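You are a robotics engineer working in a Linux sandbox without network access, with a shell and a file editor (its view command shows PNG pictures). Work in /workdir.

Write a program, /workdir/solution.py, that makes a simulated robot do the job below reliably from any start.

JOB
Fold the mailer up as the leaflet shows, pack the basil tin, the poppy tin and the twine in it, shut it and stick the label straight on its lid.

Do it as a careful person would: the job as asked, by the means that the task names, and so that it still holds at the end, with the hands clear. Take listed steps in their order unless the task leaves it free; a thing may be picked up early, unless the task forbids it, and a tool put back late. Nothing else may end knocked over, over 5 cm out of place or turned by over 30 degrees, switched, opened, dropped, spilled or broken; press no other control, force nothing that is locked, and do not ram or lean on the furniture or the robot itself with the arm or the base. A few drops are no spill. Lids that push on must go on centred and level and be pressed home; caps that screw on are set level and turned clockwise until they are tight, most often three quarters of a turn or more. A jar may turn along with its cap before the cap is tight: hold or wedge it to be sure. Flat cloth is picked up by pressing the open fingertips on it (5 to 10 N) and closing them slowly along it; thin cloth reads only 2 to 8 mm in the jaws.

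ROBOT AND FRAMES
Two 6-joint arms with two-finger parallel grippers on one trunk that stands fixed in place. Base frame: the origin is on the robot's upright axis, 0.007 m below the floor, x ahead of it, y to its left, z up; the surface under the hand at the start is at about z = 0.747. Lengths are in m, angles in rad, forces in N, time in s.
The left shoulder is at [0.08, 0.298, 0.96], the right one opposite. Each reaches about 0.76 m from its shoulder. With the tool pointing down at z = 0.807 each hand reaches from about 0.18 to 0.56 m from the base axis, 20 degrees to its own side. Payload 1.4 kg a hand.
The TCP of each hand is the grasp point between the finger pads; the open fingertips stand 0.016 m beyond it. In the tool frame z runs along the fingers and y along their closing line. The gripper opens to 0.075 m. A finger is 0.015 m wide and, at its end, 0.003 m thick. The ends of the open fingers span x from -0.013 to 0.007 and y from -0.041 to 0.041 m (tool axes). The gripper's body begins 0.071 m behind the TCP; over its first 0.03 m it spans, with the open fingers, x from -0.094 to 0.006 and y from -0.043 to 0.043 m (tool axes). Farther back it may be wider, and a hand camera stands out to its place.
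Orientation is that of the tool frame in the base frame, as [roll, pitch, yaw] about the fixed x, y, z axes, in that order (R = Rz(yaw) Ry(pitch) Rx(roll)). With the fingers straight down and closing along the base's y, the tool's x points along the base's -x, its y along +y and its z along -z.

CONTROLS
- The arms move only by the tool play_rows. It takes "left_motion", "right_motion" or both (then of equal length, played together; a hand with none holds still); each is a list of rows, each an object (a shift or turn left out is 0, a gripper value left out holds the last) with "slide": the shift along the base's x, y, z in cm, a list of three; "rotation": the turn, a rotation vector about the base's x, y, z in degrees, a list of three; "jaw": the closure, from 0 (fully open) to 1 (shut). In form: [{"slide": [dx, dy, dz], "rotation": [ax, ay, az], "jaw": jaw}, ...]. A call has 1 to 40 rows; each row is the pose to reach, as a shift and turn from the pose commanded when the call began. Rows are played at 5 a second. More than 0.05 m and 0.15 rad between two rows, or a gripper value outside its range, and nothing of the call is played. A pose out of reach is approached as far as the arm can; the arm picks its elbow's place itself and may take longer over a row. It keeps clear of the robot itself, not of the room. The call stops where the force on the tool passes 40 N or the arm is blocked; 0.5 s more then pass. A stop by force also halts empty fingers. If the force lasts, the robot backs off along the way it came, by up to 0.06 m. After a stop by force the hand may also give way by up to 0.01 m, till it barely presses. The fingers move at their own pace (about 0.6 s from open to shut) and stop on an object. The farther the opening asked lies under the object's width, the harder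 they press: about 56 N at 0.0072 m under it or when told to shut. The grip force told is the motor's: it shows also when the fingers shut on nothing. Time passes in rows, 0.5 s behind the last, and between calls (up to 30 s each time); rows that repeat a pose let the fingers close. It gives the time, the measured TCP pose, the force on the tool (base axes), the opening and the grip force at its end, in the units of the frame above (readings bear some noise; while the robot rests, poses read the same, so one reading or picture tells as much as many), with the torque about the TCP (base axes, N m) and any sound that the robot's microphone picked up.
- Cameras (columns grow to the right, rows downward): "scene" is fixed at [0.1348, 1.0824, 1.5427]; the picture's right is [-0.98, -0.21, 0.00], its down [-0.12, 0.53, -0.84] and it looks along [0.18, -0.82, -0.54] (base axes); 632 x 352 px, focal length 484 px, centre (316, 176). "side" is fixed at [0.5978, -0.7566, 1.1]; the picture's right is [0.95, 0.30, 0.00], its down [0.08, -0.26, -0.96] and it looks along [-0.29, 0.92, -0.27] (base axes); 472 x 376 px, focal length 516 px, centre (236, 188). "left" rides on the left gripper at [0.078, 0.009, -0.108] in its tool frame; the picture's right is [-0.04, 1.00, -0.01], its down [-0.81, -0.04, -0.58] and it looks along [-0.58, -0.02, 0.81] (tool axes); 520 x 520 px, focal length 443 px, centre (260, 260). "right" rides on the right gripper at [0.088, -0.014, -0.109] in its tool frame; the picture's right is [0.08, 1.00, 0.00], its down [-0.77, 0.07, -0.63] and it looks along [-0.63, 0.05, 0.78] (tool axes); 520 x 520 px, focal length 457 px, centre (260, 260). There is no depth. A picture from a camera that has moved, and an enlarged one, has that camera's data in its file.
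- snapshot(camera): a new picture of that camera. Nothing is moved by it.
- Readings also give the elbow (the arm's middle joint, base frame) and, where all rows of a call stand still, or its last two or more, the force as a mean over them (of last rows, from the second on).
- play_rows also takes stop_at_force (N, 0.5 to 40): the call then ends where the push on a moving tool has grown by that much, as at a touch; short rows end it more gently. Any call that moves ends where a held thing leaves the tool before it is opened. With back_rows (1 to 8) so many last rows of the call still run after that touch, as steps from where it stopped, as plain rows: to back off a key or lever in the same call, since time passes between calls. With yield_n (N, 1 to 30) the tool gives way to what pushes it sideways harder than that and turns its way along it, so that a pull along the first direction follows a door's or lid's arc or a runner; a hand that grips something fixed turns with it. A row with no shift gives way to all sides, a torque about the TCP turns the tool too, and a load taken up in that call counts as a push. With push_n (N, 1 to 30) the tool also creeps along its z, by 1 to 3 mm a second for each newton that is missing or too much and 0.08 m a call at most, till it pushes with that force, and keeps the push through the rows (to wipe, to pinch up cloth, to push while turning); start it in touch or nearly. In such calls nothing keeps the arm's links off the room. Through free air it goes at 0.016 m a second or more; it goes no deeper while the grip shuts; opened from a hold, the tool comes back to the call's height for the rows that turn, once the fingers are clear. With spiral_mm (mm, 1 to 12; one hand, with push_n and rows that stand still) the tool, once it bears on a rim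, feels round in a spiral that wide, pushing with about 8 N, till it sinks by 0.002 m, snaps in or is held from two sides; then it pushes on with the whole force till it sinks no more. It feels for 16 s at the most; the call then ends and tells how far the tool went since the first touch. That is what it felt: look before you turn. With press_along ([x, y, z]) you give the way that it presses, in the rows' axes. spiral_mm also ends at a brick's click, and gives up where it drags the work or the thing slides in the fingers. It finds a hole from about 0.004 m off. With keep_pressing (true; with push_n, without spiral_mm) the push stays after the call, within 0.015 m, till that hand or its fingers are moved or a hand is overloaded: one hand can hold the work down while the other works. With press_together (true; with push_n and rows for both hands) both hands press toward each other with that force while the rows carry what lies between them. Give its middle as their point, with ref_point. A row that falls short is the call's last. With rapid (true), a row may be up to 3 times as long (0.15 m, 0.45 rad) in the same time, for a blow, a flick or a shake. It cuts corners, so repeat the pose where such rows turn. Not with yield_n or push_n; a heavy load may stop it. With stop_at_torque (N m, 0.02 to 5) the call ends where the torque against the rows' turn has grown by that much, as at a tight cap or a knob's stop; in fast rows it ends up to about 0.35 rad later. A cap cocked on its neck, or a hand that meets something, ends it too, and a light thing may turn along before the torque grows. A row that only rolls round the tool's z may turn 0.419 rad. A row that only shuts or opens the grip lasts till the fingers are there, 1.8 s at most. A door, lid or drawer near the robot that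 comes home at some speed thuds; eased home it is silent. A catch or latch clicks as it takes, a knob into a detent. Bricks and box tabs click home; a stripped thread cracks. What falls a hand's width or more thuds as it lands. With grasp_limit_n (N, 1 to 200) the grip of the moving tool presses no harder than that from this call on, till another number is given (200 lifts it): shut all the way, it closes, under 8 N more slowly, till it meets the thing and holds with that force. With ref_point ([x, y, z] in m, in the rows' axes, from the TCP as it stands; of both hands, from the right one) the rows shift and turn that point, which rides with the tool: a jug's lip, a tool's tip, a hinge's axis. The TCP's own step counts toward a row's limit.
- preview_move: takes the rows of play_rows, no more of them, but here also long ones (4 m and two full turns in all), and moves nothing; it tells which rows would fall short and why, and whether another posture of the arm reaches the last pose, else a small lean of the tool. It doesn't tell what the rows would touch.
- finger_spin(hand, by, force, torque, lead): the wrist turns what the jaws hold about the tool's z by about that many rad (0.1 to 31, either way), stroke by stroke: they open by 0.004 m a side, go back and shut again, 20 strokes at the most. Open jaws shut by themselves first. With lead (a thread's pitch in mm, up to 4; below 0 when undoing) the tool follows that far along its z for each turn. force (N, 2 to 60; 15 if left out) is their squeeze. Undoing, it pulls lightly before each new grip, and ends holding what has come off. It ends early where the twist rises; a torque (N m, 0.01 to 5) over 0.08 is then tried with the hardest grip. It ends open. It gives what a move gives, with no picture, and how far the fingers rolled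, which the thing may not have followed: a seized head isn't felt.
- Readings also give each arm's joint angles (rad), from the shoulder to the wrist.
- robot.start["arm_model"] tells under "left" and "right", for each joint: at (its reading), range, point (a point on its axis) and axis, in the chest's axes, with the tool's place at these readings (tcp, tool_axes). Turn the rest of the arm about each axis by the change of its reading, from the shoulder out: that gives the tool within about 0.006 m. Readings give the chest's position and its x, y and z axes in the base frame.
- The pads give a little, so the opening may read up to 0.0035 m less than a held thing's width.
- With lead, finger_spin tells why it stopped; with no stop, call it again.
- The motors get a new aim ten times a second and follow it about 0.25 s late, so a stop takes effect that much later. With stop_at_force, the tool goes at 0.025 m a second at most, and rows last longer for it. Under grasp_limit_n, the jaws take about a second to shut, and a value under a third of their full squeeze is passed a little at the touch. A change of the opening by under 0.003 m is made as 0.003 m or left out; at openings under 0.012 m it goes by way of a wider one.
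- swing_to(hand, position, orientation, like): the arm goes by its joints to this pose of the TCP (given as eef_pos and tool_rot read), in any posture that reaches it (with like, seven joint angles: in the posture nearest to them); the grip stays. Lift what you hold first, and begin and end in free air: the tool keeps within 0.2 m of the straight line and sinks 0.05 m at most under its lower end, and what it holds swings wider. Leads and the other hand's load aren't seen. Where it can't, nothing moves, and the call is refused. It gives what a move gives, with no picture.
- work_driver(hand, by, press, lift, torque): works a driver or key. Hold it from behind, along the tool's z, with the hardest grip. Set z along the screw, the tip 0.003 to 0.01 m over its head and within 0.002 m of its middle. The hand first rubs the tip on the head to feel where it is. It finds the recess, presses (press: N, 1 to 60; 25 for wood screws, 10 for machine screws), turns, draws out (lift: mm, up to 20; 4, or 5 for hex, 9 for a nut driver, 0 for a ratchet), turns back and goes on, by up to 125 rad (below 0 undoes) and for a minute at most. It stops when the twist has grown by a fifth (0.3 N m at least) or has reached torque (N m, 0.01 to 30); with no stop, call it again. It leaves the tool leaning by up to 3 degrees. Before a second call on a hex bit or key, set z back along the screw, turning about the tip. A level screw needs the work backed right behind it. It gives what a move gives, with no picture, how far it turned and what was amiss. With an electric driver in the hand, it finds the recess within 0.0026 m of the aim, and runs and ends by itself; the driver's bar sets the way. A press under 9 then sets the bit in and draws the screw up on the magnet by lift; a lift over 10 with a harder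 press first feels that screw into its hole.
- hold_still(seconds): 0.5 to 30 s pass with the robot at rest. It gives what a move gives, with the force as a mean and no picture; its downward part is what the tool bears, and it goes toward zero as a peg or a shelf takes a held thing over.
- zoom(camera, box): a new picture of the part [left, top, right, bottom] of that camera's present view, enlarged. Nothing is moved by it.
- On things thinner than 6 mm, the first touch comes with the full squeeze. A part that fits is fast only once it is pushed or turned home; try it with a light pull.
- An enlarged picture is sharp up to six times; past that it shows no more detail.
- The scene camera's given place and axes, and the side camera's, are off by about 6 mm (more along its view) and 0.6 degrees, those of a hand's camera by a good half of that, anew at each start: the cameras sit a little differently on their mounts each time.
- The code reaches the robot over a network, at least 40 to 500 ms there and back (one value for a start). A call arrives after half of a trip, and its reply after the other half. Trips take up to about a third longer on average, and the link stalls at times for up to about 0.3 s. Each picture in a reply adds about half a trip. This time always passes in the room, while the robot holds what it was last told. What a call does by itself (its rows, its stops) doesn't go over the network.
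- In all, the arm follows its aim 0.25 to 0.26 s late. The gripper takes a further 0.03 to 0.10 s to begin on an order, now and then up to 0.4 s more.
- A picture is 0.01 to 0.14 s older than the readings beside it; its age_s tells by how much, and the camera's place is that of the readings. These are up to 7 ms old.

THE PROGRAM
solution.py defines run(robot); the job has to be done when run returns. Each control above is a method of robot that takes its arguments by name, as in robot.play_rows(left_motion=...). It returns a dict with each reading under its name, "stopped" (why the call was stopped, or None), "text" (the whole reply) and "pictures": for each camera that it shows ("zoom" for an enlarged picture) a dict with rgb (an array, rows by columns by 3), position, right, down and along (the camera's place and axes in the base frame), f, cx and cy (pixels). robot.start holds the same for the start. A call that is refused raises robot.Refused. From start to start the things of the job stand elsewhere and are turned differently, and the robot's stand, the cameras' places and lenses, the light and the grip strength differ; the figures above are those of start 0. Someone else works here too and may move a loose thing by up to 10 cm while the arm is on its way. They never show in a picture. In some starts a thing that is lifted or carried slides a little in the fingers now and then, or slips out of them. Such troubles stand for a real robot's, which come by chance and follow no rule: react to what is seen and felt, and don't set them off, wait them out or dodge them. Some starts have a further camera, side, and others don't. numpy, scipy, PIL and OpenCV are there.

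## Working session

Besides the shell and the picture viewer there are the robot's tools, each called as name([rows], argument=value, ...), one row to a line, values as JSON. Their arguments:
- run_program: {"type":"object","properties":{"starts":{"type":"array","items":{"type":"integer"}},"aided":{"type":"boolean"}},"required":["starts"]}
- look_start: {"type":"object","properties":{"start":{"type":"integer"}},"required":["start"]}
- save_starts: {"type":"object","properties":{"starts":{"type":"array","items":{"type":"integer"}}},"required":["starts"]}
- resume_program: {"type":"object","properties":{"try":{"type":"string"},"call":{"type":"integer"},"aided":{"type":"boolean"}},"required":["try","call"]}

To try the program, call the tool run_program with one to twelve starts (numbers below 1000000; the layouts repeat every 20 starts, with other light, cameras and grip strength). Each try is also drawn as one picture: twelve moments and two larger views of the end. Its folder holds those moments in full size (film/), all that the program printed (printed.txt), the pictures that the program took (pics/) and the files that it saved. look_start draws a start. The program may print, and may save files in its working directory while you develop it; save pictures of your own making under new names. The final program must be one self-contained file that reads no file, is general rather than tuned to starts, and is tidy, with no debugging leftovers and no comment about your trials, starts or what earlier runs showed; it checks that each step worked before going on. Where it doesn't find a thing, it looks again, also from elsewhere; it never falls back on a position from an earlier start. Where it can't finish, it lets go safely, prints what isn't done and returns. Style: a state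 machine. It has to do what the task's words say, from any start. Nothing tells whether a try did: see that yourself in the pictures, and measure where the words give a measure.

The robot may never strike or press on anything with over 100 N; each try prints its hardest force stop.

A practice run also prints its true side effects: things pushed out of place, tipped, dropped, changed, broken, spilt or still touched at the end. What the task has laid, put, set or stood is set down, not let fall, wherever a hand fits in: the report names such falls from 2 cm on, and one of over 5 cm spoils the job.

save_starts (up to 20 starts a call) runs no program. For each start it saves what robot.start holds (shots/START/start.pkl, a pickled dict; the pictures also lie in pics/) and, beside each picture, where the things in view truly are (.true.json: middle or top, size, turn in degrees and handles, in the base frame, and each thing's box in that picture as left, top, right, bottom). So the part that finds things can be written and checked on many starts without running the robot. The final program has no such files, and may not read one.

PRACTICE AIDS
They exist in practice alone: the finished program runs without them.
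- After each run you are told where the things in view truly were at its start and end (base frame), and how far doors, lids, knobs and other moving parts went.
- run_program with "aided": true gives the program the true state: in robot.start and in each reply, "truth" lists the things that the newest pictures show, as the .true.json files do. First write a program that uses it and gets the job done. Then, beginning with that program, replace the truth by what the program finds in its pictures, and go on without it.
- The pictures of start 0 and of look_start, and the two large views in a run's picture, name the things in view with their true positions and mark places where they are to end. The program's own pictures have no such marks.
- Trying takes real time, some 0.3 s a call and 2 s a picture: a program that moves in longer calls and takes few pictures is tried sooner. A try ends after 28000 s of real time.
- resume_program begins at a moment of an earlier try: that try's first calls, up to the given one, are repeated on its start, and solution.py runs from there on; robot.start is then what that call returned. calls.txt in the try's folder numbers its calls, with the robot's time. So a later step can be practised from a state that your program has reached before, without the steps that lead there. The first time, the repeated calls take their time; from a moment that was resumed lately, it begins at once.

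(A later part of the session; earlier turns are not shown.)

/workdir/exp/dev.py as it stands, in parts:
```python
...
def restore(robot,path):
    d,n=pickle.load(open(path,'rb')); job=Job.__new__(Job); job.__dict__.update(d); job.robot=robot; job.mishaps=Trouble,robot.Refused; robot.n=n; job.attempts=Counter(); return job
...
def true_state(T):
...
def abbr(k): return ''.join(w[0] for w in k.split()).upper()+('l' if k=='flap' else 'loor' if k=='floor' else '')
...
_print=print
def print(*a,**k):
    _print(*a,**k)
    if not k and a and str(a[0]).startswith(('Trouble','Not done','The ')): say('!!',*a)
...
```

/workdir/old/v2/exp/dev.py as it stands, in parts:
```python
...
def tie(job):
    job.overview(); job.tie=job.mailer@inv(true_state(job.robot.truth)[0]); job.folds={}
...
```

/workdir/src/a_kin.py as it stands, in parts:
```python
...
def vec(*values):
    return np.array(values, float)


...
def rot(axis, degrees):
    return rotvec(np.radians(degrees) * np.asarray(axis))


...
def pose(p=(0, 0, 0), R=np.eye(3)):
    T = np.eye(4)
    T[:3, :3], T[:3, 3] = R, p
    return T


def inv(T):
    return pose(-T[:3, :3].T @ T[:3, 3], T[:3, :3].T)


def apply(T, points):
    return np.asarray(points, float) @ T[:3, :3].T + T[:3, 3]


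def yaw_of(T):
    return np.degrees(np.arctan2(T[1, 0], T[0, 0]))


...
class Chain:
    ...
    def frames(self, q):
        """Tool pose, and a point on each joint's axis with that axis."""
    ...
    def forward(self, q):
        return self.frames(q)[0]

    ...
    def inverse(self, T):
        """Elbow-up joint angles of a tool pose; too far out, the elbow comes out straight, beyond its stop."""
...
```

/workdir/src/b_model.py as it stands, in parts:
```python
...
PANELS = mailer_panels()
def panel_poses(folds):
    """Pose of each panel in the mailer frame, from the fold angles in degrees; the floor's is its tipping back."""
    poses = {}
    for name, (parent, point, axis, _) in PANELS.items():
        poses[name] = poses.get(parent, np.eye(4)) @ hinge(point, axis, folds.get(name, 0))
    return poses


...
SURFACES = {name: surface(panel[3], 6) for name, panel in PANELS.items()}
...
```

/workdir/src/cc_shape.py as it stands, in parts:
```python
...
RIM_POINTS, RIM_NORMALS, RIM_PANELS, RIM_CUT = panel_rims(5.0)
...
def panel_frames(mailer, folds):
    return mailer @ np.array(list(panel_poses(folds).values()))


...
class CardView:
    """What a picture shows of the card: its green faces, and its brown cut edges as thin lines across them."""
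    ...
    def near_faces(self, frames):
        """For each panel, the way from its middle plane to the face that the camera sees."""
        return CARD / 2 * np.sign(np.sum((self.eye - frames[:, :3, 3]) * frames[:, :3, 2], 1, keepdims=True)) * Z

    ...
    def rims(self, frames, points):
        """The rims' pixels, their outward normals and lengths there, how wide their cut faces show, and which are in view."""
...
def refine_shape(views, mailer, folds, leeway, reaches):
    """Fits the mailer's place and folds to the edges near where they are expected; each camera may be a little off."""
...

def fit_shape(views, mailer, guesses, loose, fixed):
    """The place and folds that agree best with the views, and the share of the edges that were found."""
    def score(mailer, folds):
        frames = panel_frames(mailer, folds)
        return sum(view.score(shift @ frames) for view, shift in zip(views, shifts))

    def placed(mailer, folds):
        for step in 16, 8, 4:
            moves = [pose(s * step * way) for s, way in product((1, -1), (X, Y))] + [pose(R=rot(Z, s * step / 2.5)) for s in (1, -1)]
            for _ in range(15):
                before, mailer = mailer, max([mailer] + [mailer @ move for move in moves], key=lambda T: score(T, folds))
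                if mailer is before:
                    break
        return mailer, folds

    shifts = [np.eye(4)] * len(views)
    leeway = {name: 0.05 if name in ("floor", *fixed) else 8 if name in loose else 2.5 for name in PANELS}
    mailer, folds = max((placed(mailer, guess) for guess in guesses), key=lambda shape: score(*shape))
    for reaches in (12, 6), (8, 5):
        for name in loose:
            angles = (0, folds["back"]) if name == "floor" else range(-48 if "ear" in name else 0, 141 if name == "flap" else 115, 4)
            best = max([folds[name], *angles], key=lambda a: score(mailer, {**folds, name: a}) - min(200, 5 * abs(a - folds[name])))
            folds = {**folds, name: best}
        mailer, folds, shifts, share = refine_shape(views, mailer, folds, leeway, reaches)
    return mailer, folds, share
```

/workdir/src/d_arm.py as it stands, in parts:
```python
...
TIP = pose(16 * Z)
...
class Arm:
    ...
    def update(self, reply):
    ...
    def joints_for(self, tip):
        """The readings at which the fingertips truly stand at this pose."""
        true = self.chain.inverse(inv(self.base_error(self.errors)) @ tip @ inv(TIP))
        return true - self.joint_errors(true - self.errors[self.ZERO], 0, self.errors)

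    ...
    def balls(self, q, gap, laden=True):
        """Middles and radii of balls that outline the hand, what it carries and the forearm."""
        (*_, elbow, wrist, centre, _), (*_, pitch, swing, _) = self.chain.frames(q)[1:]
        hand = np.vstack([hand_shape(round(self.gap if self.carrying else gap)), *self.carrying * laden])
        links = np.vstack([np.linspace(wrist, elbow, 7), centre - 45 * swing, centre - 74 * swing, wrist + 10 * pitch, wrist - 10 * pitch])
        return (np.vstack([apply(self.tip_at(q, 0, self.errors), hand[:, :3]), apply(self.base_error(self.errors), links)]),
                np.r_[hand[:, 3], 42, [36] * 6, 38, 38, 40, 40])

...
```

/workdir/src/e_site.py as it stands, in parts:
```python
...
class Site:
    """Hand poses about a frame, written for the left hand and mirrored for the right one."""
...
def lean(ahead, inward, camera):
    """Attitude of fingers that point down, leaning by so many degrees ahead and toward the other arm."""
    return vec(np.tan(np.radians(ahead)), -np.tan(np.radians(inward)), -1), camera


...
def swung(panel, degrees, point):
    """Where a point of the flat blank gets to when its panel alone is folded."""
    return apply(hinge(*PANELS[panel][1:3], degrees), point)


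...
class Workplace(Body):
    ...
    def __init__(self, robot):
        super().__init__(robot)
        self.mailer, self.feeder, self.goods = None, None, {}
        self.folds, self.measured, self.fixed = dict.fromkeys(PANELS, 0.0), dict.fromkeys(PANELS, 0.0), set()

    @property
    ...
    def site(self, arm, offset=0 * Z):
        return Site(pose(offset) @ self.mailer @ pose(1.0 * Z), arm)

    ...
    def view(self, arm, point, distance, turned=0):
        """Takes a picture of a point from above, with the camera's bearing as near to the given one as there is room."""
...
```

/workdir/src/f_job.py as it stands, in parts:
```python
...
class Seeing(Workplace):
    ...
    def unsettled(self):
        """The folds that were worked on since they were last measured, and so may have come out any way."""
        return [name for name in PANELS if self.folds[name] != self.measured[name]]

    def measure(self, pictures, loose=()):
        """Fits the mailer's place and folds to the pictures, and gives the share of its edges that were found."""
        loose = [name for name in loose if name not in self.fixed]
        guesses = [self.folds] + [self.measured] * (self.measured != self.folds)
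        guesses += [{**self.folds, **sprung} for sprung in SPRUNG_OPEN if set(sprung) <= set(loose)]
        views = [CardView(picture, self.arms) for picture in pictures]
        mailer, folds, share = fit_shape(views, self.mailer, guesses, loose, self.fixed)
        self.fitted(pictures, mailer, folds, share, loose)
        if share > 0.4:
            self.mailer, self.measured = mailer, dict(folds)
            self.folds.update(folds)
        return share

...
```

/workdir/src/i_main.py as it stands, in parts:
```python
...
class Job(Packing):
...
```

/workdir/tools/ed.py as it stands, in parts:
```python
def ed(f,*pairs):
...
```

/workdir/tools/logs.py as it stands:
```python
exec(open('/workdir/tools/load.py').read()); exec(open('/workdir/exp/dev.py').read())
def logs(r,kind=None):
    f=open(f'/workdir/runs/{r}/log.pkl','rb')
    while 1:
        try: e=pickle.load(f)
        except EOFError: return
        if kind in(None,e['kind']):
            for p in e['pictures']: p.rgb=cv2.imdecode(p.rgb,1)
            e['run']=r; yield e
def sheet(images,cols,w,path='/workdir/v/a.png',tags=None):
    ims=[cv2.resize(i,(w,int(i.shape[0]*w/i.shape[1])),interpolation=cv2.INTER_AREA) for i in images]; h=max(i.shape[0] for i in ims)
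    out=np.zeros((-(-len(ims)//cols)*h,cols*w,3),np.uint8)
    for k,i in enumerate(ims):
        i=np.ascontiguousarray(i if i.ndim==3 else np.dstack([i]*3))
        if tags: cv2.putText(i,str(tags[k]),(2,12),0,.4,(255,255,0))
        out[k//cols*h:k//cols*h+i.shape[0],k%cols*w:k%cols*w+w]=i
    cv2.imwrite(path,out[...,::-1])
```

View /workdir/v/a.png

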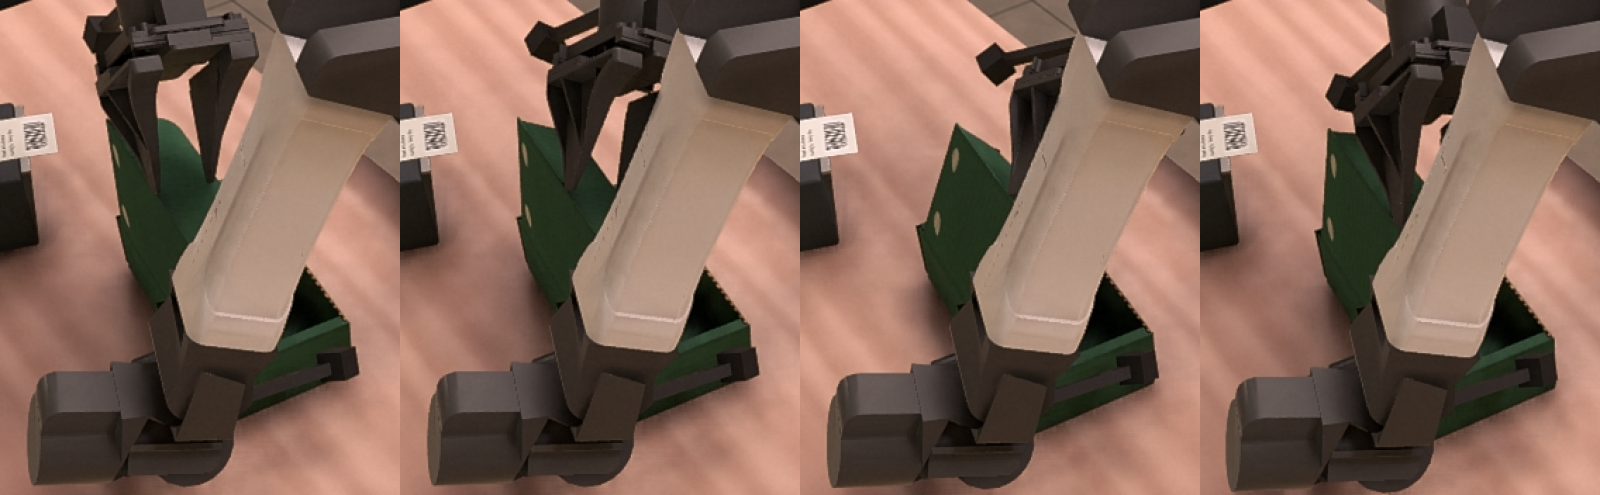

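```bash
cd /workdir && echo == 114; sed -n '/^FRONT #0/,/^BASIL #0/p' runs/075_start114/trace.txt | cut -c1-190; echo == 116;  sed -n '1,/^SQUARE #0/p' runs/075_start116/trace.txt | cut -c1-150; echo == 117; sed -n '/^FRONT #0/,/^LEFT_SIDE #0/p' runs/075_start117/trace.txt | cut -c1-190
```

```text
== 114
FRONT #0 call 223 t 434
    dragged [array([-9., -0., -6.]), array([-20.,   0.,  -7.])]
  fit [233] 1.00 moved 2 -1 0.3  | err 3.3 -3.0 -0.0 
    left travel spare -0 ends -1 42
  front 160 [253] d [-8  8  0] -2.4  F=161 RFE=-77 B=28 LFE=-77
  front 161 [255] d [-8  8  0] -2.4  
    front 50:5.2/-5 75:4.3/13 100:6.0/12 125:8.4/5 140:13.0/6 151:17.5/6 158:17.5/3 160:17.5/4 161:17.5/4 70:0.0/1
  fit [263] 0.92 moved -12 8 -0.9 Floor=29 F=84 LFE=-37 RFE=-37 | err -10.0 -2.3 0.0 F=84/88
BACK #0 call 263 t 505
    right travel spare 2 ends 85 -2
    left travel spare 2 ends 85 -1
    dragged [array([ 0., -3., -4.]), array([ 1.,  3., -4.])]
  fit [273] 0.31 moved -2 -4 0.2  | err -9.5 -5.1 -0.0 F=83/88 B=33/27
  fit [276] 0.47 moved -1 -5 0.8 F=121 B=54 LFE=112 LO=-13 RFE=112 RBE=7 RT=-7 RI=-9 RW=12 | err -8.4 -6.7 0.6 LFE=112/-41 RFE=112/-41 LT=6/-0 RT=-7/-0 LO=-13/0 LI=7/0 RI=-9/0 F=121/88 LBE=-
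    right travel spare 2 ends 72 -1
    hold [-0.2  0.5  0.4] [0.  0.2 0. ] force [ 1.4  3.2 23.3]
  back 143 [288] d [8 7 0] -0.6  LFE=-41 F=88 RFE=-41
    back 90:1.3/-8 115:0.9/-7 132:1.0/-8 142:1.8/-11 143:1.8/-9 75:0.0/-1
  fit [296] 0.77 moved 11 1 -0.5 B=25 | err 3.4 -3.9 -0.2 LFE=112/-41 RFE=112/-41 LT=7/-0 LO=-7/0 LI=7/0 F=121/88
BACK #1 call 296 t 580
    hold [-0.2  0.3  0.3] [-0.1  0.2  0.1] force [-0.6  3.2 21.7]
  back 143 [309] d [-19   6   0] 4.2  LW=13 L=5 B=134
    back 60:1.9/-4 90:1.0/6 115:2.1/-2 132:1.9/-2 142:2.4/-5 143:1.8/-3 75:0.0/-0
  fit [317] 0.75 moved -15 2 4.1 B=66 | err 2.9 -3.7 -0.1 RFE=112/-41 LFE=112/-41 LO=-6/0 F=121/88
RIGHT_EARS #0 call 317 t 628
    dragged [array([-7., -1., -3.]), array([-1., -2., -5.])]
  fit [327] 0.69 moved -8 -12 0.9  | err 3.8 -1.2 -0.1 RFE=112/-41 LFE=112/-41 F=121/88
    dragged [array([-4., -2., -2.]), array([-14.,  -6.,  -6.])]
  fit [337] 0.66 moved 2 0 0.7  | err 3.6 -2.1 0.1 LFE=112/-41 RFE=112/-41 F=122/88
    left travel spare 2 ends 91 1
    hold [ 0.8  1.7 -0. ] [0.1 0.2 0.1] force [-1.9  0.4 15.9]
    right back ear 60:0.6/4 110:1.3/-3 150:0.8/1 151:0.9/0 70:0.0/4
  fit [355] 0.60 moved 0 -0 -0.1 RBE=79 | err 3.7 -2.2 0.1 LFE=112/-41 RFE=112/-41 F=122/88
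LEFT_EARS #0 call 355 t 709
    dragged [array([-2.,  1., -2.]), array([-3.,  3., -5.])]
  fit [365] 0.67 moved 4 19 -0.3  | err 4.1 -3.4 0.1 LFE=112/-41 RFE=112/-41 F=122/88
    dragged [array([ 1., -2., -4.]), array([ 0., -2., -4.])]
  fit [375] 0.73 moved 5 7 -0.0  | err 3.8 -2.4 0.1 LFE=112/-41 RFE=112/-41 F=122/88
    right travel spare 2 ends 80 1
    hold [-0.6  0.2  0.3] [ 0.1 -0.2 -0. ] force [ 1.5  2.3 12.2]
    left back ear 60:0.6/-1 110:0.4/2 150:0.8/0 151:1.0/1 70:0.0/1
  fit [393] 0.62 moved 1 -1 0.1 LBE=81 | err 4.5 -2.7 0.1 LFE=112/-41 RFE=112/-41 F=122/88
LEFT_SIDE #0 call 393 t 788
    lid gap 2.3
  fit [403] 0.77 moved -7 9 1.2 B=87 | err 4.9 -1.3 0.4 LFE=112/-41 F=122/88 RFE=112/-41
    left outer 40:1.2/-2 65:0.9/-1 92:0.6/2
    left top 60:2.6/1
    left top 90:2.5/-4
    left inner 35:2.9/-4 70:2.3/-1
    drawn 16.2 [3. 0. 1.]
  fit [422] 0.73 moved -3 3 -0.2 LO=47 LT=38 LI=80 | err 3.4 -3.8 0.3 LI=80/48 LT=38/56 LFE=112/-41
  fit [428] 0.85 moved -2 7 -1.2 B=67 | err 3.9 -2.6 0.1 LI=75/48 LT=33/56 LFE=112/-40 RFE=112/-37 F=119/82
LEFT_SIDE #1 call 428 t 867
    lid gap 2.4
  fit [438] 0.76 moved -8 5 -0.1 B=86 | err 3.4 -3.6 0.2 LI=76/48 LT=35/56 LFE=112/-40 F=119/82
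    left outer 80:1.9/1 92:2.8/7
    left inner 35:2.9/-5 70:2.0/-6
  [448] ['stopped in row 1 (left hand): the held thing left the tool; the commanded pose is now the measured one']
    drawn 8.5 [4. 1. 2.]
  fit [456] 0.80 moved 2 2 -0.1 LO=92 LT=54 LI=107 | err 4.3 -0.6 0.2 LT=54/70 LFE=112/-60 F=119/83
    drawn 8.6 [4. 0. 3.]
  fit [472] 0.77 moved -0 -0 0.1 LO=48 LT=47 LI=72 | err 4.0 -1.9 0.3 LI=72/65 LFE=112/-41 F=119/82
  fit [478] 0.84 moved -1 2 -0.4 B=68 | err 3.8 -2.1 -0.0 LI=70/62 LT=46/52 LFE=112/-41 RFE=112/-37 F=119/82
LEFT_SIDE #2 call 478 t 969
    lid gap 2.3
  fit [488] 0.77 moved -12 10 -0.4 B=86 | err 3.6 -2.4 0.1 LI=70/62 LT=45/52 LFE=112/-41
  fit [494] 0.78 moved -2 -0 0.0  | err 4.5 -2.7 0.3 B=85/82 LI=70/62 LT=45/52 LFE=112/-41
    left outer 80:1.9/1 92:2.8/7
    left inner 35:2.9/-11 70:1.8/-9
  [504] ['heard: click, click']
    drawn 9.6 [5. 1. 4.]
  fit [511] 0.83 moved 4 1 -0.7  | err 5.9 -2.4 -0.5 RFE=112/-37 LFE=90/-59 F=88/83
RIGHT_SIDE #0 call 511 t 1047
    lid gap 2.2
  fit [521] 0.79 moved 1 1 0.2  | err 5.2 -1.8 -0.3 F=88/83
    right outer 40:1.2/-1 65:1.0/0 92:1.0/-0
    right top 60:2.6/0
    right top 90:2.5/-3
    right inner 35:2.9/-1 70:2.6/4
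    drawn 8.9 [3. 5. 0.]
  fit [540] 0.79 moved -14 4 -0.8 B=82 RO=89 RT=72 RI=98 | err 3.4 -1.0 -0.2 L=6/-0 B=82/87
    drawn 9.0 [1. 2. 1.]
  fit [555] 0.77 moved 3 0 -0.3 RT=64 | err 5.2 -0.6 -0.5 B=83/87 RT=64/77
  [560] ['heard: click, click']
  fit [566] 0.83 moved -1 4 0.3  | err 4.4 -0.6 -1.1 
  fit [572] 0.85 moved 9 2 -1.7  | err 6.3 -2.0 -0.0 LFE=90/-59 RFE=90/-59 F=88/83
BASIL #0 call 572 t 1182
== 116
FIND #0 call 1 t 0
    scene 0.51 0.85 314
    r cal - -
  label [8] [ 473. -145.  814.] -18.4 err [-1.  -1.2  0.4] -2.2 1.00
    r cal 0.7 1.9 - 0.9 - 4.4
    l cal 1.7 0.3 0.1 1.5 2.5 0.5 0.4 2.3
  goods [48] b[512 419]err[0 1]
  goods [51] p[338 430]err[-2  1] t[350 489]err[2 3]
CLEAR #0 call 51 t 93
  goods [54] b[517 419]err[5 1]
  goods [57] b[512 420]err[0 2]
    basil tin tilt 20 heading 0 gap 44.2 of 43.6 short [-0.  1.  1.]
    basil tin down, short [3. 1. 3.]
CLEAR #1 call 72 t 130
  goods [75] p[339 431]err[-1  2] b[511 515]err[-6 -1] t[348 488]err[0 2]
  goods [78] p[339 430]err[-1  1] b[510 510]err[-7 -6] t[349 490]err[1 4]
    poppy tin tilt 20 heading 75 gap 44.2 of 43.6 short [-0.  1.  0.]
    poppy tin down, short [2. 1. 1.]
CLEAR #2 call 91 t 162
  goods [94] p[417 546]err[-3  0] b[511 518]err[-6  2] t[348 488]err[0 2]
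!! Trouble in making room beside the blank: the twine can't be moved aside (15)
  fit [102] 1.00 moved -1 -0 0.0  | err -0.4 -0.3 0.1 
CLEAR #3 call 102 t 188
  goods [105] p[417 547]err[-3  1] b[511 518]err[-6  2] t[348 488]err[0 2]
!! Trouble in making room beside the blank: the twine can't be moved aside (15)
  fit [114] 1.00 moved 1 -0 -0.1  | err 0.1 -0.8 0.0 
CLEAR #4 call 114 t 224
  goods [117] p[417 547]err[-3  1] b[512 518]err[-5  2] t[348 489]err[0 3]
!! Trouble in making room beside the blank: the twine can't be moved aside (15)
  fit [126] 1.00 moved -1 0 0.0  | err -0.4 -0.5 0.1 
SQUARE #0 call 126 t 260
== 117
FRONT #0 call 246 t 509
    dragged [array([-15.,   4.,  -4.]), array([-11.,  -1.,  -5.])]
  fit [256] 1.00 moved -6 1 2.2  | err 0.4 -1.4 -0.3 
  [258] ["right hand out of reach, approached as far as the arm can: row 10 (row 10: the arm would meet the robot's body; short by 0.008 m and 0.0 rad)"]
  [261] ["right hand out of reach, approached as far as the arm can: row 1 (row 1: the arm would meet the robot's body; short by 0.008 m and 0.017 rad)"]
  [264] ["right hand out of reach, approached as far as the arm can: row 1 (row 1: the arm would meet the robot's body; short by 0.017 m and 0.017 rad)"]
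  [267] ["right hand out of reach, approached as far as the arm can: row 1 (row 1: the arm would meet the robot's body; short by 0.024 m and 0.017 rad)"]
  front 160 [286] d [-5  5  0] -2.2  F=160 RFE=-76 B=30 LFE=-76
  front 161 [288] d [-5  6  0] -2.3  
    front 50:5.2/-1 75:4.9/8 100:6.1/12 125:9.0/3 140:13.8/4 151:17.5/5 158:17.5/2 160:17.5/2 161:17.5/2 70:0.0/1
  fit [296] 0.97 moved -4 4 -2.5 F=91 LFE=-39 RFE=-39 | err 1.1 -1.9 -0.2 
BACK #0 call 296 t 597
    dragged [array([ 5., -3., -1.]), array([ 3.,  1., -3.])]
  fit [306] 0.97 moved 15 -1 -0.8  | err 1.5 -2.4 -0.2 
    dragged [array([ 0., -2., -4.]), array([ 4.,  1., -3.])]
  fit [316] 0.98 moved 8 -1 0.4  | err 1.1 -2.3 -0.3 
    hold [-0.5  1.7  1.7] [-0.  -0.2  0.8] force [ 0.1  1.5 27.5]
  back 143 [329] d [-3  2  0] 0.7  LW=20 LFE=-41 L=8 RBE=-3 LBE=-3 RFE=-41 F=92 B=137
    back 60:1.8/-3 90:1.2/3 115:1.8/-1 132:1.7/-3 142:2.1/0 143:2.2/1 75:0.0/-1
  fit [337] 0.97 moved -2 1 0.4 B=72 | err 1.2 -1.9 -0.3 
RIGHT_EARS #0 call 337 t 692
    dragged [array([-8.,  1., -2.]), array([ 0., -2., -4.])]
  fit [347] 0.97 moved -3 -5 1.2  | err 1.9 -1.4 -0.2 
    hold [0.9 1.2 0.7] [-0.2 -0.4  0.1] force [ 1.8 -3.3 11.6]
    right back ear 60:0.6/1 110:0.8/-1 150:0.6/-1 151:0.4/0 70:0.0/0
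    right front ear 60:0.6/8 110:1.9/-3 150:1.3/-3 151:0.7/-2 70:0.0/1
  fit [373] 0.75 moved 0 0 0.2 RFE=76 RBE=79 | err 2.2 -2.0 -0.1 
LEFT_EARS #0 call 373 t 772
    dragged [array([-2.,  7., -2.]), array([-0., -1., -4.])]
  fit [383] 0.90 moved 3 5 -0.1  | err 1.8 -2.3 -0.2 
    hold [-0.7  1.6  0.6] [ 0.2 -0.   0.1] force [ 0.5  0.1 19.2]
    left back ear 60:0.6/-0 110:0.6/1 150:0.8/-1 151:0.3/-2 70:0.0/-1
    left front ear 60:0.6/5 110:1.4/-3 150:0.8/-1 151:0.6/-0 70:0.0/-0
  fit [409] 0.68 moved 1 1 -0.0 LFE=76 LBE=83 | err 3.1 -1.3 -0.2 RT=6/-0
LEFT_SIDE #0 call 409 t 857
```

```bash
cd /workdir && rm -rf old/v4 && cp -r src old/v4 && cat > /tmp/a.py <<'E'
exec(open('/workdir/tools/logs.py').read())
for r in sorted(os.listdir('/workdir/runs')):
    if r[:3] in('074','075'):
        print(r,[(e['n'],e['step'],t['tilt'],round(true_state(e['truth'])[1].get('back',-1))) for e in logs(r,'measure') for t in e['truth'] if t['name']=='mailer' and t['tilt']>2])
E
python3 /tmp/a.py | cut -c1-330
```

```text
074_start0 []
074_start1 [(556, 'LEFT_SIDE', 9, 62), (559, 'LEFT_SIDE', 9, 62), (564, 'LEFT_SIDE', 9, 62), (594, 'LEFT_SIDE', 14, -1), (601, 'LEFT_SIDE', 14, -1)]
074_start12 []
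074_start16 []
074_start18 []
074_start19 [(529, 'LEFT_SIDE', 19, 67), (532, 'LEFT_SIDE', 19, 67), (535, 'LEFT_SIDE', 19, 67)]
074_start2 []
074_start3 []
074_start6 [(415, 'LEFT_SIDE', 8, 62), (418, 'LEFT_SIDE', 8, 62), (423, 'LEFT_SIDE', 8, 62), (452, 'LEFT_SIDE', 8, -1), (459, 'LEFT_SIDE', 8, -1), (465, 'LEFT_SIDE', 8, -1)]
074_start7 []
074_start8 []
074_start9 [(558, 'LEFT_SIDE', 14, 62), (561, 'LEFT_SIDE', 14, 62), (566, 'LEFT_SIDE', 14, 62), (604, 'LEFT_SIDE', 5, -1)]
075_start100 []
075_start101 [(313, 'FRONT', 18, -1), (316, 'FRONT', 18, -1), (319, 'FRONT', 18, -1), (322, 'FRONT', 18, -1)]
075_start102 []
075_start106 []
075_start108 []
075_start109 [(266, 'FRONT', 28, -1), (272, 'FRONT', 28, -1)]
075_start110 [(264, 'FRONT', 28, -1)]
075_start114 [(263, 'FRONT', 28, -1)]
075_start115 [(253, 'FRONT', 22, -1), (288, 'FRONT', 24, -1)]
075_start116 [(274, 'FRONT', 24, -1), (312, 'FRONT', 22, -1)]
075_start117 []
075_start119 [(488, 'RIGHT_SIDE', 3, 88)]
```

```bash
cd /workdir && cat > /tmp/a.py <<'E'
exec(open('/workdir/tools/logs.py').read())
class R: pass
j=restore(R(),'/workdir/runs/075_start110/state_223_FRONT.pkl')
j.mailer=j.stations['front']
for B in 28,32,36,40,44:
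    f={**j.folds,'back':B}; P=panel_poses(f); pts=np.vstack([apply(j.mailer@P[n],SURFACES[n]) for n in('back','lid','flap','left wing','left back ear','right wing','right back ear')])
    out=[]
    for arm,wp in (j.left,j.site(j.left)((18,45,3),lean(8,38,-X))),(j.left,j.site(j.left)((18,45,3),lean(14,38,-X))),(j.right,j.site(j.right)((0,188,3),lean(0,40,Y),75)),(j.right,j.site(j.right)((-5,25,3),lean(0,30,Y),40)):
        p,r=arm.balls(arm.joints_for(wp[0]),wp[1]); out.append((cdist(p,pts).min(1)-r).min())
    print(B,np.round(out))
for B in 78,84,90,96:
    f={**j.folds,'back':B}; P=panel_poses(f); pts=np.vstack([apply(j.mailer@P[n],SURFACES[n]) for n in('back','lid','flap')])
    arm,wp=j.right,j.site(j.right)((-5,25,3),lean(0,30,Y),40);p,r=arm.balls(arm.joints_for(wp[0]),wp[1]); print(B,(cdist(p,pts).min(1)-r).min())
# stand
j=restore(R(),'/workdir/runs/075_start100/state_245_FRONT.pkl'); print(j.mailer[:3,3],yaw_of(j.mailer))
arm=j.right
def point(degrees):
    slant, depth = np.radians(min(90, degrees + 23)), np.interp(degrees, (32, 67), (17, 12))
    return -108.7 + depth * np.sin(slant), 32, -3 - depth * np.cos(slant)
start=swung('front',32,point(32)); print(start)
for r,c in (100,245),(102,294),(117,296),(109,227),(110,223),(101,273),(108,0),(106,0):
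  f=sorted(glob.glob(f'/workdir/runs/075_start{r}/state_*_BACK.pkl'))+glob.glob(f'/workdir/runs/075_start{r}/state_245*')
  j=restore(R(),f[0]); arm=j.right; j.mailer=[e for e in logs(f'075_start{r}','measure') if e['step']=='FRONT'][0]['fit'][0]; print(r,j.mailer[:3,3],yaw_of(j.mailer).round())
  for p,a in (start+vec(-20,0,20),27),(start-20*X,27),(start,32):
    wp=j.site(arm)(p,lean(a,8,Y)); q=arm.joints_for(wp[0]); fr=arm.chain.frames(q)[1]; T=arm.chain.forward(q)@TIP
    print('  ',q,'tip',T[:3,3].round(),'wrist',fr[-3].round(),fr[-2].round(),'cam',apply(T,(85,0,-124)).round())
E
python3 /tmp/a.py | cut -c1-330; grep -h "back 25\|back 50" runs/075*/trace.txt; grep -h -A1 "back 25" runs/075*/trace.txt | grep fit | cut -c1-100
```

```text
    back 25:2.1/7 50:3.6/1 78:3.8/-6 35:0.0/1
    back 25:2.1/6 50:3.4/1 78:3.5/-7 35:0.0/1
    back 25:2.1/6 50:3.5/1 78:3.7/-8 35:0.0/-0
    back 25:2.1/7 50:3.6/2 78:3.9/-8 35:0.0/0
    back 25:2.1/8 50:3.8/0 78:3.9/-8 35:0.0/-0
    back 25:2.1/3 50:2.7/2 78:3.2/-5 35:0.0/3
    back 25:2.1/7 50:3.6/2 78:4.1/-8 35:0.0/0
    back 25:2.1/8 50:3.8/-0 78:3.7/-7 35:0.0/2
    back 25:2.1/5 50:3.3/1 78:3.5/-8 35:0.0/2
    back 25:2.1/3 50:2.8/0 78:2.8/-5 35:0.0/0
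    back 25:2.1/8 50:3.8/2 78:4.1/-8 35:0.0/1
    back 25:2.1/7 50:3.6/1 78:3.9/-9 35:0.0/1
  fit [213] 1.00 moved 0 -2 -1.1 B=31 | err -0.2 -1.0 0.1 
  fit [273] 1.00 moved -0 -0 -0.0 B=32 | err -0.3 -2.3 -0.0 
  fit [257] 1.00 moved -1 -3 -0.6 B=33 | err 1.3 -1.1 -0.1 
  fit [212] 1.00 moved 0 -0 -0.1 B=34 | err -0.6 -1.0 -0.2 
  fit [217] 0.99 moved 1 -1 -0.6 B=32 | err 3.2 -0.5 0.0 
  fit [227] 0.99 moved -0 -2 -0.6 B=31 | err 1.2 -0.7 -0.0 
  fit [223] 1.00 moved -0 -2 -0.6 B=33 | err 1.2 -0.8 0.1 
  fit [223] 1.00 moved 1 -1 -0.6 B=32 | err 3.3 -2.5 0.0 
  fit [213] 0.99 moved -0 0 -0.0 B=31 | err 2.1 -0.4 0.1 
  fit [235] 1.00 moved 1 -1 -0.7 B=31 | err 0.6 -0.3 0.0 
  fit [246] 0.97 moved 0 -0 -0.1 B=33 | err 0.4 -1.7 -0.3 
  fit [217] 1.00 moved -0 -2 -0.3 B=32 | err 0.9 0.2 -0.2 Traceback (most recent call last):
  File "/tmp/a.py", line 3, in <module>
    j=restore(R(),'/workdir/runs/075_start110/state_223_FRONT.pkl')
  File "<string>", line 29, in restore
AttributeError: 'R' object has no attribute 'Refused'
```

```bash
cd /workdir && echo "class R: Refused=KeyError" >> tools/logs.py && sed -i '/^class R: pass/d' /tmp/a.py && python3 /tmp/a.py | cut -c1-330
```

```text
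28 [12. 18. 40. 37.]
32 [ 8. 14. 40. 37.]
36 [ 3.  9. 40. 37.]
40 [ 2.  5. 40. 37.]
44 [ 5.  2. 39. 37.]
78 5.993779687226471
84 -14.95918370305018
90 -26.344297626642017
96 -33.67544147059206
[375.8  13.1 753.9] 5.1802447999639405
[-95.3  32.   10.8]
100 [375.6  13.3 753.9] 5.0
   [ 1.3  0.4  2.3  0.2  0.4 -0.5] tip [248. -18. 783.] wrist [ 150.  -27. 1016.] [157.  -4. 946.] cam [ 206. -121.  883.]
   [ 1.3  0.5  2.3  0.1  0.4 -0.5] tip [248. -18. 763.] wrist [150. -27. 996.] [157.  -4. 926.] cam [ 205. -122.  863.]
   [ 1.2  0.5  2.3 -0.   0.5 -0.6] tip [268. -17. 763.] wrist [154. -29. 987.] [163.  -3. 918.] cam [ 216. -120.  859.]
102 [377.  -11.6 751.3] 1.0
   [ 1.2  0.4  2.3  0.1  0.4 -0.4] tip [247. -16. 787.] wrist [ 150.  -32. 1022.] [159.  -7. 953.] cam [ 192. -123.  878.]
   [ 1.2  0.4  2.3  0.1  0.4 -0.4] tip [247. -16. 767.] wrist [ 150.  -33. 1002.] [158.  -8. 933.] cam [ 192. -123.  858.]
   [ 1.2  0.5  2.3 -0.   0.5 -0.4] tip [267. -17. 768.] wrist [155. -34. 993.] [164.  -7. 925.] cam [ 203. -123.  854.]
117 [380.2 -14.1 753.3] 5.0
   [ 1.2  0.3  2.4  0.   0.3 -0.6] tip [257. -27. 787.] wrist [ 155.  -58. 1018.] [166. -30. 951.] cam [ 217. -140.  879.]
   [ 1.2  0.4  2.4 -0.1  0.3 -0.6] tip [257. -28. 767.] wrist [154. -58. 998.] [166. -29. 931.] cam [ 217. -140.  859.]
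   [ 1.2  0.4  2.4 -0.2  0.4 -0.6] tip [277. -27. 768.] wrist [158. -60. 989.] [171. -28. 923.] cam [ 228. -139.  856.]
109 [386.7  33.8 745.2] -3.0
   [ 1.2  0.6  2.   0.3  0.4 -0.4] tip [261.  15. 772.] wrist [ 176.   24. 1012.] [182.  41. 941.] cam [209. -81. 875.]
   [ 1.2  0.6  2.   0.3  0.4 -0.4] tip [261.  15. 752.] wrist [176.  24. 992.] [182.  42. 920.] cam [209. -81. 855.]
   [ 1.2  0.6  2.   0.2  0.5 -0.4] tip [281.  14. 752.] wrist [181.  23. 983.] [188.  42. 912.] cam [220. -81. 851.]
110 [377.5  25.8 730.9] 3.0
   [ 1.2  0.5  2.2  0.1  0.3 -0.5] tip [261. -13. 761.] wrist [ 174.  -23. 1001.] [184.  -1. 932.] cam [ 215. -118.  858.]
   [ 1.2  0.5  2.2  0.   0.3 -0.5] tip [260. -13. 741.] wrist [174. -23. 981.] [183.  -0. 911.] cam [ 215. -117.  838.]
   [ 1.2  0.6  2.2 -0.   0.4 -0.5] tip [281. -11. 740.] wrist [178. -24. 972.] [189.   1. 903.] cam [ 226. -116.  833.]
101 [379.3  55.8 736.3] 2.0
   [ 1.3  0.5  2.   0.3  0.4 -0.3] tip [255.  46. 783.] wrist [ 162.   31. 1019.] [170.  55. 949.] cam [200. -60. 873.]
   [ 1.3  0.6  2.   0.2  0.4 -0.3] tip [254.  47. 763.] wrist [162.  31. 999.] [169.  55. 929.] cam [199. -60. 853.]
   [ 1.3  0.6  2.   0.1  0.5 -0.4] tip [274.  47. 763.] wrist [166.  30. 990.] [175.  57. 921.] cam [210. -59. 848.]
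108 [378.6  28.6 728.3] 1.0
   [ 1.2  0.5  2.1  0.2  0.4 -0.5] tip [272.   6. 770.] wrist [ 184.    7. 1010.] [192.  27. 939.] cam [223. -94. 872.]
   [ 1.2  0.6  2.1  0.2  0.4 -0.5] tip [271.   6. 750.] wrist [184.   7. 990.] [192.  27. 919.] cam [222. -93. 852.]
   [ 1.2  0.6  2.1  0.1  0.4 -0.5] tip [291.   7. 750.] wrist [188.   6. 980.] [197.  29. 910.] cam [233. -92. 847.]
106 [383.3  58.7 748.6] 4.0
   [ 1.2  0.5  2.1  0.2  0.3 -0.5] tip [272.   8. 775.] wrist [ 181.    1. 1013.] [189.  23. 943.] cam [227. -95. 875.]
   [ 1.2  0.6  2.1  0.1  0.3 -0.5] tip [272.   8. 756.] wrist [180.   1. 993.] [189.  23. 923.] cam [227. -95. 855.]
   [ 1.2  0.6  2.1  0.1  0.4 -0.5] tip [292.  10. 755.] wrist [185.  -0. 984.] [195.  25. 915.] cam [238. -93. 851.]
```

```bash
cd /workdir && cat > /tmp/a.py <<'E'
exec(open('/workdir/tools/logs.py').read())
for r in sorted(os.listdir('/workdir/runs')):
  if r[:3] in('074','075'):
    j=restore(R(),glob.glob(f'/workdir/runs/{r}/state_*_SQUARE.pkl')[0]); out=[]
    for arm in j.arms:
        T=Site(pose((390,0,j.table)),arm)((-95,32,10),lean(32,8,Y))[0]
        q=arm.joints_for(T); q0=arm.chain.inverse(T@inv(TIP))
        out+=[(T-arm.chain.forward(q)@TIP)[0,3], arm.chain.frames(q0)[1][-3][0]-arm.chain.frames(q)[1][-3][0]]
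    print(r,np.round(out),'tie',(apply(j.tie,(390,0,745))-(390,0,745)).round(), arm.chain.frames(q)[1][-3].round(), round(j.table))
E
python3 /tmp/a.py | cut -c1-330
```

```text
074_start0 [ 1. -1. -2.  3.] tie [ 0. -4. -0.] [182. -23. 982.] 747
074_start1 [ 1. -5. 10. 11.] tie [2. 0. 9.] [174. -31. 983.] 752
074_start12 [-13. -18. -10. -15.] tie [-7.  3.  7.] [199. -37. 973.] 746
074_start16 [12. 14.  3. -4.] tie [ 7.  6. -4.] [188. -41. 981.] 737
074_start18 [ -9. -15.  -5.  -4.] tie [-2.  7. -1.] [189. -34. 981.] 742
074_start19 [14. 12.  6.  8.] tie [10.  2.  2.] [177. -28. 979.] 744
074_start2 [-11.  -6.   6.   9.] tie [-5. -9. -5.] [176. -20. 988.] 745
074_start3 [-10.  -9. -13. -14.] tie [-6.  6.  1.] [199. -38. 966.] 735
074_start6 [9. 7. 6. 2.] tie [ 6. -1.  0.] [183. -29. 982.] 746
074_start7 [  4.   3. -16. -15.] tie [-5.  5.  4.] [200. -35. 975.] 743
074_start8 [14. 15. -1. -6.] tie [ 1.  1. -0.] [191. -30. 974.] 736
074_start9 [  2. -11.   4.  -0.] tie [ 7. 16. -7.] [185. -49. 977.] 736
075_start100 [19. 17. 16. 18.] tie [17. -1.  5.] [167. -22. 983.] 752
075_start101 [-1. -6.  7.  8.] tie [ -1. -13.  -9.] [177. -20. 984.] 735
075_start102 [-6. -2. 12. 15.] tie [ 1. -5.  0.] [170. -21. 989.] 750
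075_start106 [ 4.  3. -2. -4.] tie [ 0. 12.  2.] [189. -44. 982.] 747
075_start108 [  5.   8.  -9. -14.] tie [ -8. -13. -10.] [199. -19. 974.] 727
075_start109 [ 5. -8.  9.  3.] tie [10. -8.  1.] [182. -23. 978.] 744
075_start110 [-1. -4.  3. -3.] tie [-1.  4. -2.] [188. -36. 968.] 729
075_start114 [ -9.  -4. -18. -28.] tie [-16.  18.  -1.] [213. -53. 965.] 731
075_start115 [-3. -2. -4.  5.] tie [-0. 11. -7.] [179. -33. 973.] 727
075_start116 [  1.   5.  -4. -11.] tie [-3. -0. -3.] [196. -33. 980.] 738
075_start117 [-2. -7. 10. 14.] tie [-0. -4.  5.] [170. -25. 986.] 752
075_start119 [ 1. -0. -7. -4.] tie [-3.  1.  4.] [189. -28. 979.] 746
```

```bash
cd /workdir && cat tools/ed.py && cat > /tmp/e.py <<'E'
exec(open('/workdir/tools/ed.py').read())
s=open('/workdir/src/cc_shape.py').read()
i=s.index('def fit_shape')
s=s[:i]+'''def fit_shape(views, mailer, guesses, ranges, fixed):
    """The place and folds that agree best with the views, and the share of the edges that were found.

    Each guess gives all folds; those that have a range of angles are searched for over it."""
    def score(mailer, folds, shifts=(np.eye(4),) * len(views)):
        frames = panel_frames(mailer, folds)
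        return sum(view.score(shift @ frames) for view, shift in zip(views, shifts))

    def placed(mailer, folds):
        for step in 16, 8, 4:
            moves = [pose(s * step * way) for s, way in product((1, -1), (X, Y))] + [pose(R=rot(Z, s * step / 2.5)) for s in (1, -1)]
            for _ in range(15):
                before, mailer = mailer, max([mailer] + [mailer @ move for move in moves], key=lambda T: score(T, folds))
                if mailer is before:
                    break
        return mailer, folds

    def fitted(mailer, folds):
        leeway = {name: 0.05 if name in fixed else 8 if name in ranges else 2.5 for name in PANELS}
        leeway["floor"] = 8 if folds["floor"] > 5 else 0.05
        mailer, folds, shifts, share = refine_shape(views, mailer, folds, leeway, (12, 6))
        for name, angles in list(ranges.items()) * (1 + (len(ranges) > 1)):
            options = [{**folds, name: degrees} for degrees in (folds[name], *angles)]
            folds = max(options, key=lambda new: score(mailer, new, shifts) - min(200, 5 * abs(new[name] - folds[name])))
        return refine_shape(views, mailer, folds, leeway, (10, 7, 5))

    fits = []
    for shape in sorted((placed(mailer, guess) for guess in guesses), key=lambda shape: -score(*shape))[:3]:
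        fits.append(fitted(*shape))
        if fits[-1][3] > 0.93:
            break
    mailer, folds, _, share = max(fits, key=lambda fit: score(*fit[:3]))
    return mailer, folds, share


'''
open('/workdir/src/cc_shape.py','w').write(s)
ed('f','''        loose = [name for name in loose if name not in self.fixed]
''','''        self.utmost.update({name: max(self.utmost[name], self.folds[name]) for name in self.unsettled()})
        ranges = {name: np.arange(-48 if "front ear" in name else 0, self.utmost[name] + 12, 4)
                  for name in loose if name not in ("floor", *self.fixed)}
''','''        views = [CardView''','''        guesses = [{**guess, "floor": tipped} for guess in guesses for tipped in [0] + [guess["back"] - 4] * (15 < guess["back"] < 42)]
        views = [CardView''','guesses, loose, self.fixed)','guesses, ranges, self.fixed)')
ed('e','''        self.folds, self.measured, self.fixed = dict.fromkeys(PANELS, 0.0), dict.fromkeys(PANELS, 0.0), set()
''','''        self.folds, self.measured, self.utmost = (dict.fromkeys(PANELS, 0.0) for _ in range(3))
        self.fixed = set()
''')
E
python3 /tmp/e.py; sed -i 's/\* (15 < guess\["back"\] < 42)/* bool(15 < guess["back"] < 42)/' src/f_job.py
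cat > tools/mtest.py <<'E'
exec(open('/workdir/tools/logs.py').read())
def draw(v,M,f,c=(255,0,255)):
    im=v.picture.rgb.copy(); im[v.free==0]//=2; fr=panel_frames(M,f); px,_,_,w,seen=v.rims(fr,RIM_POINTS+v.near_faces(fr)[RIM_PANELS])
    for p in px[seen]: cv2.circle(im,tuple((p*8).astype(int).tolist()),7,c,-1,cv2.LINE_AA,3)
    return im
ims=[];tags=[]
def fitted(j,pictures,m,ff,share,loose):
    M,f=true_state(j.robot.truth); tilt=max([t['tilt'] for t in j.robot.truth if t['name']=='mailer']+[0]); f['floor']=tilt
    d=np.eye(4) if M is None or tilt>5 else inv(j.tie@M)@m
    bad=' '.join(f'{abbr(k)}={ff[k]:.0f}/{v:.0f}' for k,v in f.items() if abs(ff[k]-v)>(6 if k in('front','back','floor') else 30 if k.endswith(('top','inner')) or k=='lid' and v>85 else 12))
    j.count+=1
    if bad or share<.6 or np.abs(d[:2,3]).max()>6.5 or only: _print(r[4:],j.step,j.n,'%.2f(%.2f)'%(share,j.fit[2]),d[:2,3].round(),round(yaw_of(d),1),bad,flush=True)
    if only: ims.extend(draw(CardView(p,j.arms),m,ff) for p in pictures); tags.extend([r[9:]+':%d'%j.n]*len(pictures))
Job.fitted=fitted
for r in sys.argv[1:]:
    r,*only=r.split(':'); j=Job.__new__(Job); j.robot=R(); j.count=0; t0=time.time()
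    mine=dict.fromkeys(PANELS,0.); j.utmost=dict(mine); last=own=None
    for e in logs(r,'measure'):
        j.__dict__.update(e); j.robot.n=e['n']; j.robot.truth=e['truth']
        if 'fixed' not in e: j.fixed=set()
        j.folds={k:v if v!=e['measured'][k] or k in j.fixed else mine[k] for k,v in e['folds'].items()}; j.measured={k:j.folds[k] if k in j.fixed else mine[k] for k in mine}
        if last is not None and np.allclose(last,e['mailer']): j.mailer=own
        loose=e['loose'] if isinstance(e.get('loose'),(list,tuple,dict)) else j.unsettled()
        if only and str(e['n']) not in only:
            j.utmost.update({name: max(j.utmost[name], j.folds[name]) for name in j.unsettled()}); j.mailer,j.folds=e['fit'][:2]
        else: j.measure(e['pictures'],loose)
        mine=dict(j.folds); own=j.mailer; last=e['fit'][0] if e['fit'][2]>.4 else e['mailer']
    _print(r,j.count,'fits %.0f s'%(time.time()-t0),flush=True)
if ims: sheet(ims,min(4,len(ims)),400,tags=tags)
E
export OMP_NUM_THREADS=1 OPENBLAS_NUM_THREADS=1
(python3 tools/mtest.py 075_start{101,109,110,114,100,106} > /tmp/m1.txt 2>&1 &) ; python3 tools/mtest.py 075_start{115,116,117,119,102,108} > /tmp/m2.txt 2>&1; sleep 30; cat /tmp/m1.txt /tmp/m2.txt
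```

```text
def ed(f,*pairs):
    p='/workdir/'+(f if '/' in f else [x for x in __import__('glob').glob('src/%s_*.py'%f,root_dir='/workdir')][0]); s=open(p).read()
    for a,b in zip(pairs[::2],pairs[1::2]):
        if isinstance(a,tuple):
            i=s.index(a[0]); j=s.index(a[1],i+1) if a[1] else len(s); s=s[:i]+b+s[j:]
        else:
            assert s.count(a)==1,(s.count(a),a); s=s.replace(a,b)
    open(p,'w').write(s)
start101 LABEL 820 1.00(1.00) [1. 0.] -0.6 Fl=74/88
075_start101 49 fits 38 s
075_start109 41 fits 42 s
start110 LEFT_SIDE 487 0.81(0.83) [ 3. -0.] 0.4 LT=37/77
075_start110 41 fits 41 s
start114 LEFT_SIDE 422 0.89(0.73) [ 3. -3.] 0.3 LT=87/56
start114 LEFT_SIDE 456 0.88(0.80) [ 4. -2.] 0.3 LFE=-42/-60
start114 LEFT_SIDE 511 0.84(0.83) [ 6. -2.] -0.5 LFE=90/-59
start114 RIGHT_SIDE 572 0.86(0.85) [ 6. -2.] -0.0 LFE=90/-59 RFE=90/-59
start114 BASIL 603 0.86(0.86) [ 5. -2.] -0.2 RFE=90/-59 LFE=90/-59
start114 POPPY 635 0.87(0.87) [ 6. -2.] 0.1 LFE=90/-59 RFE=90/-59
start114 TWINE 666 0.89(0.89) [ 6. -2.] -0.0 RFE=90/-59 LFE=90/-59
start114 WING 688 0.86(0.86) [ 6. -2.] -0.2 LFE=90/-59 RFE=90/-59
start114 FLAP 727 0.88(0.88) [ 7. -2.] 0.1 LFE=90/-59 RFE=90/-59
start114 SHUT 757 0.86(0.86) [ 5. -2.] -0.0 LFE=90/-59 RFE=90/-59
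start114 LABEL 805 0.86(0.86) [ 5. -3.] -0.0 LFE=90/-59 RFE=90/-59
start114 RUB 821 0.85(0.85) [ 5. -1.] -0.0 RFE=90/-59 LFE=90/-59
075_start114 45 fits 42 s
075_start100 11 fits 4 s
075_start115 24 fits 19 s
075_start116 39 fits 31 s
start117 LEFT_SIDE 461 0.93(0.91) [ 2. -1.] -0.3 F=84/92
start117 LEFT_SIDE 544 0.94(0.89) [ 1. -2.] -0.2 LI=81/50 LT=26/56
075_start117 28 fits 26 s
start119 LEFT_SIDE 426 0.82(0.84) [ 2. -0.] 0.2 LI=29/60
start119 LEFT_SIDE 432 0.80(0.80) [6. 1.] -1.0 LI=28/60
start119 LEFT_SIDE 442 0.86(0.89) [ 2. -0.] 0.5 LI=29/60
075_start119 29 fits 24 s
start102 RIGHT_SIDE 594 0.86(0.86) [1. 2.] 0.2 RI=100/64 RT=22/55
075_start102 44 fits 35 s
075_start108 31 fits 22 s
```

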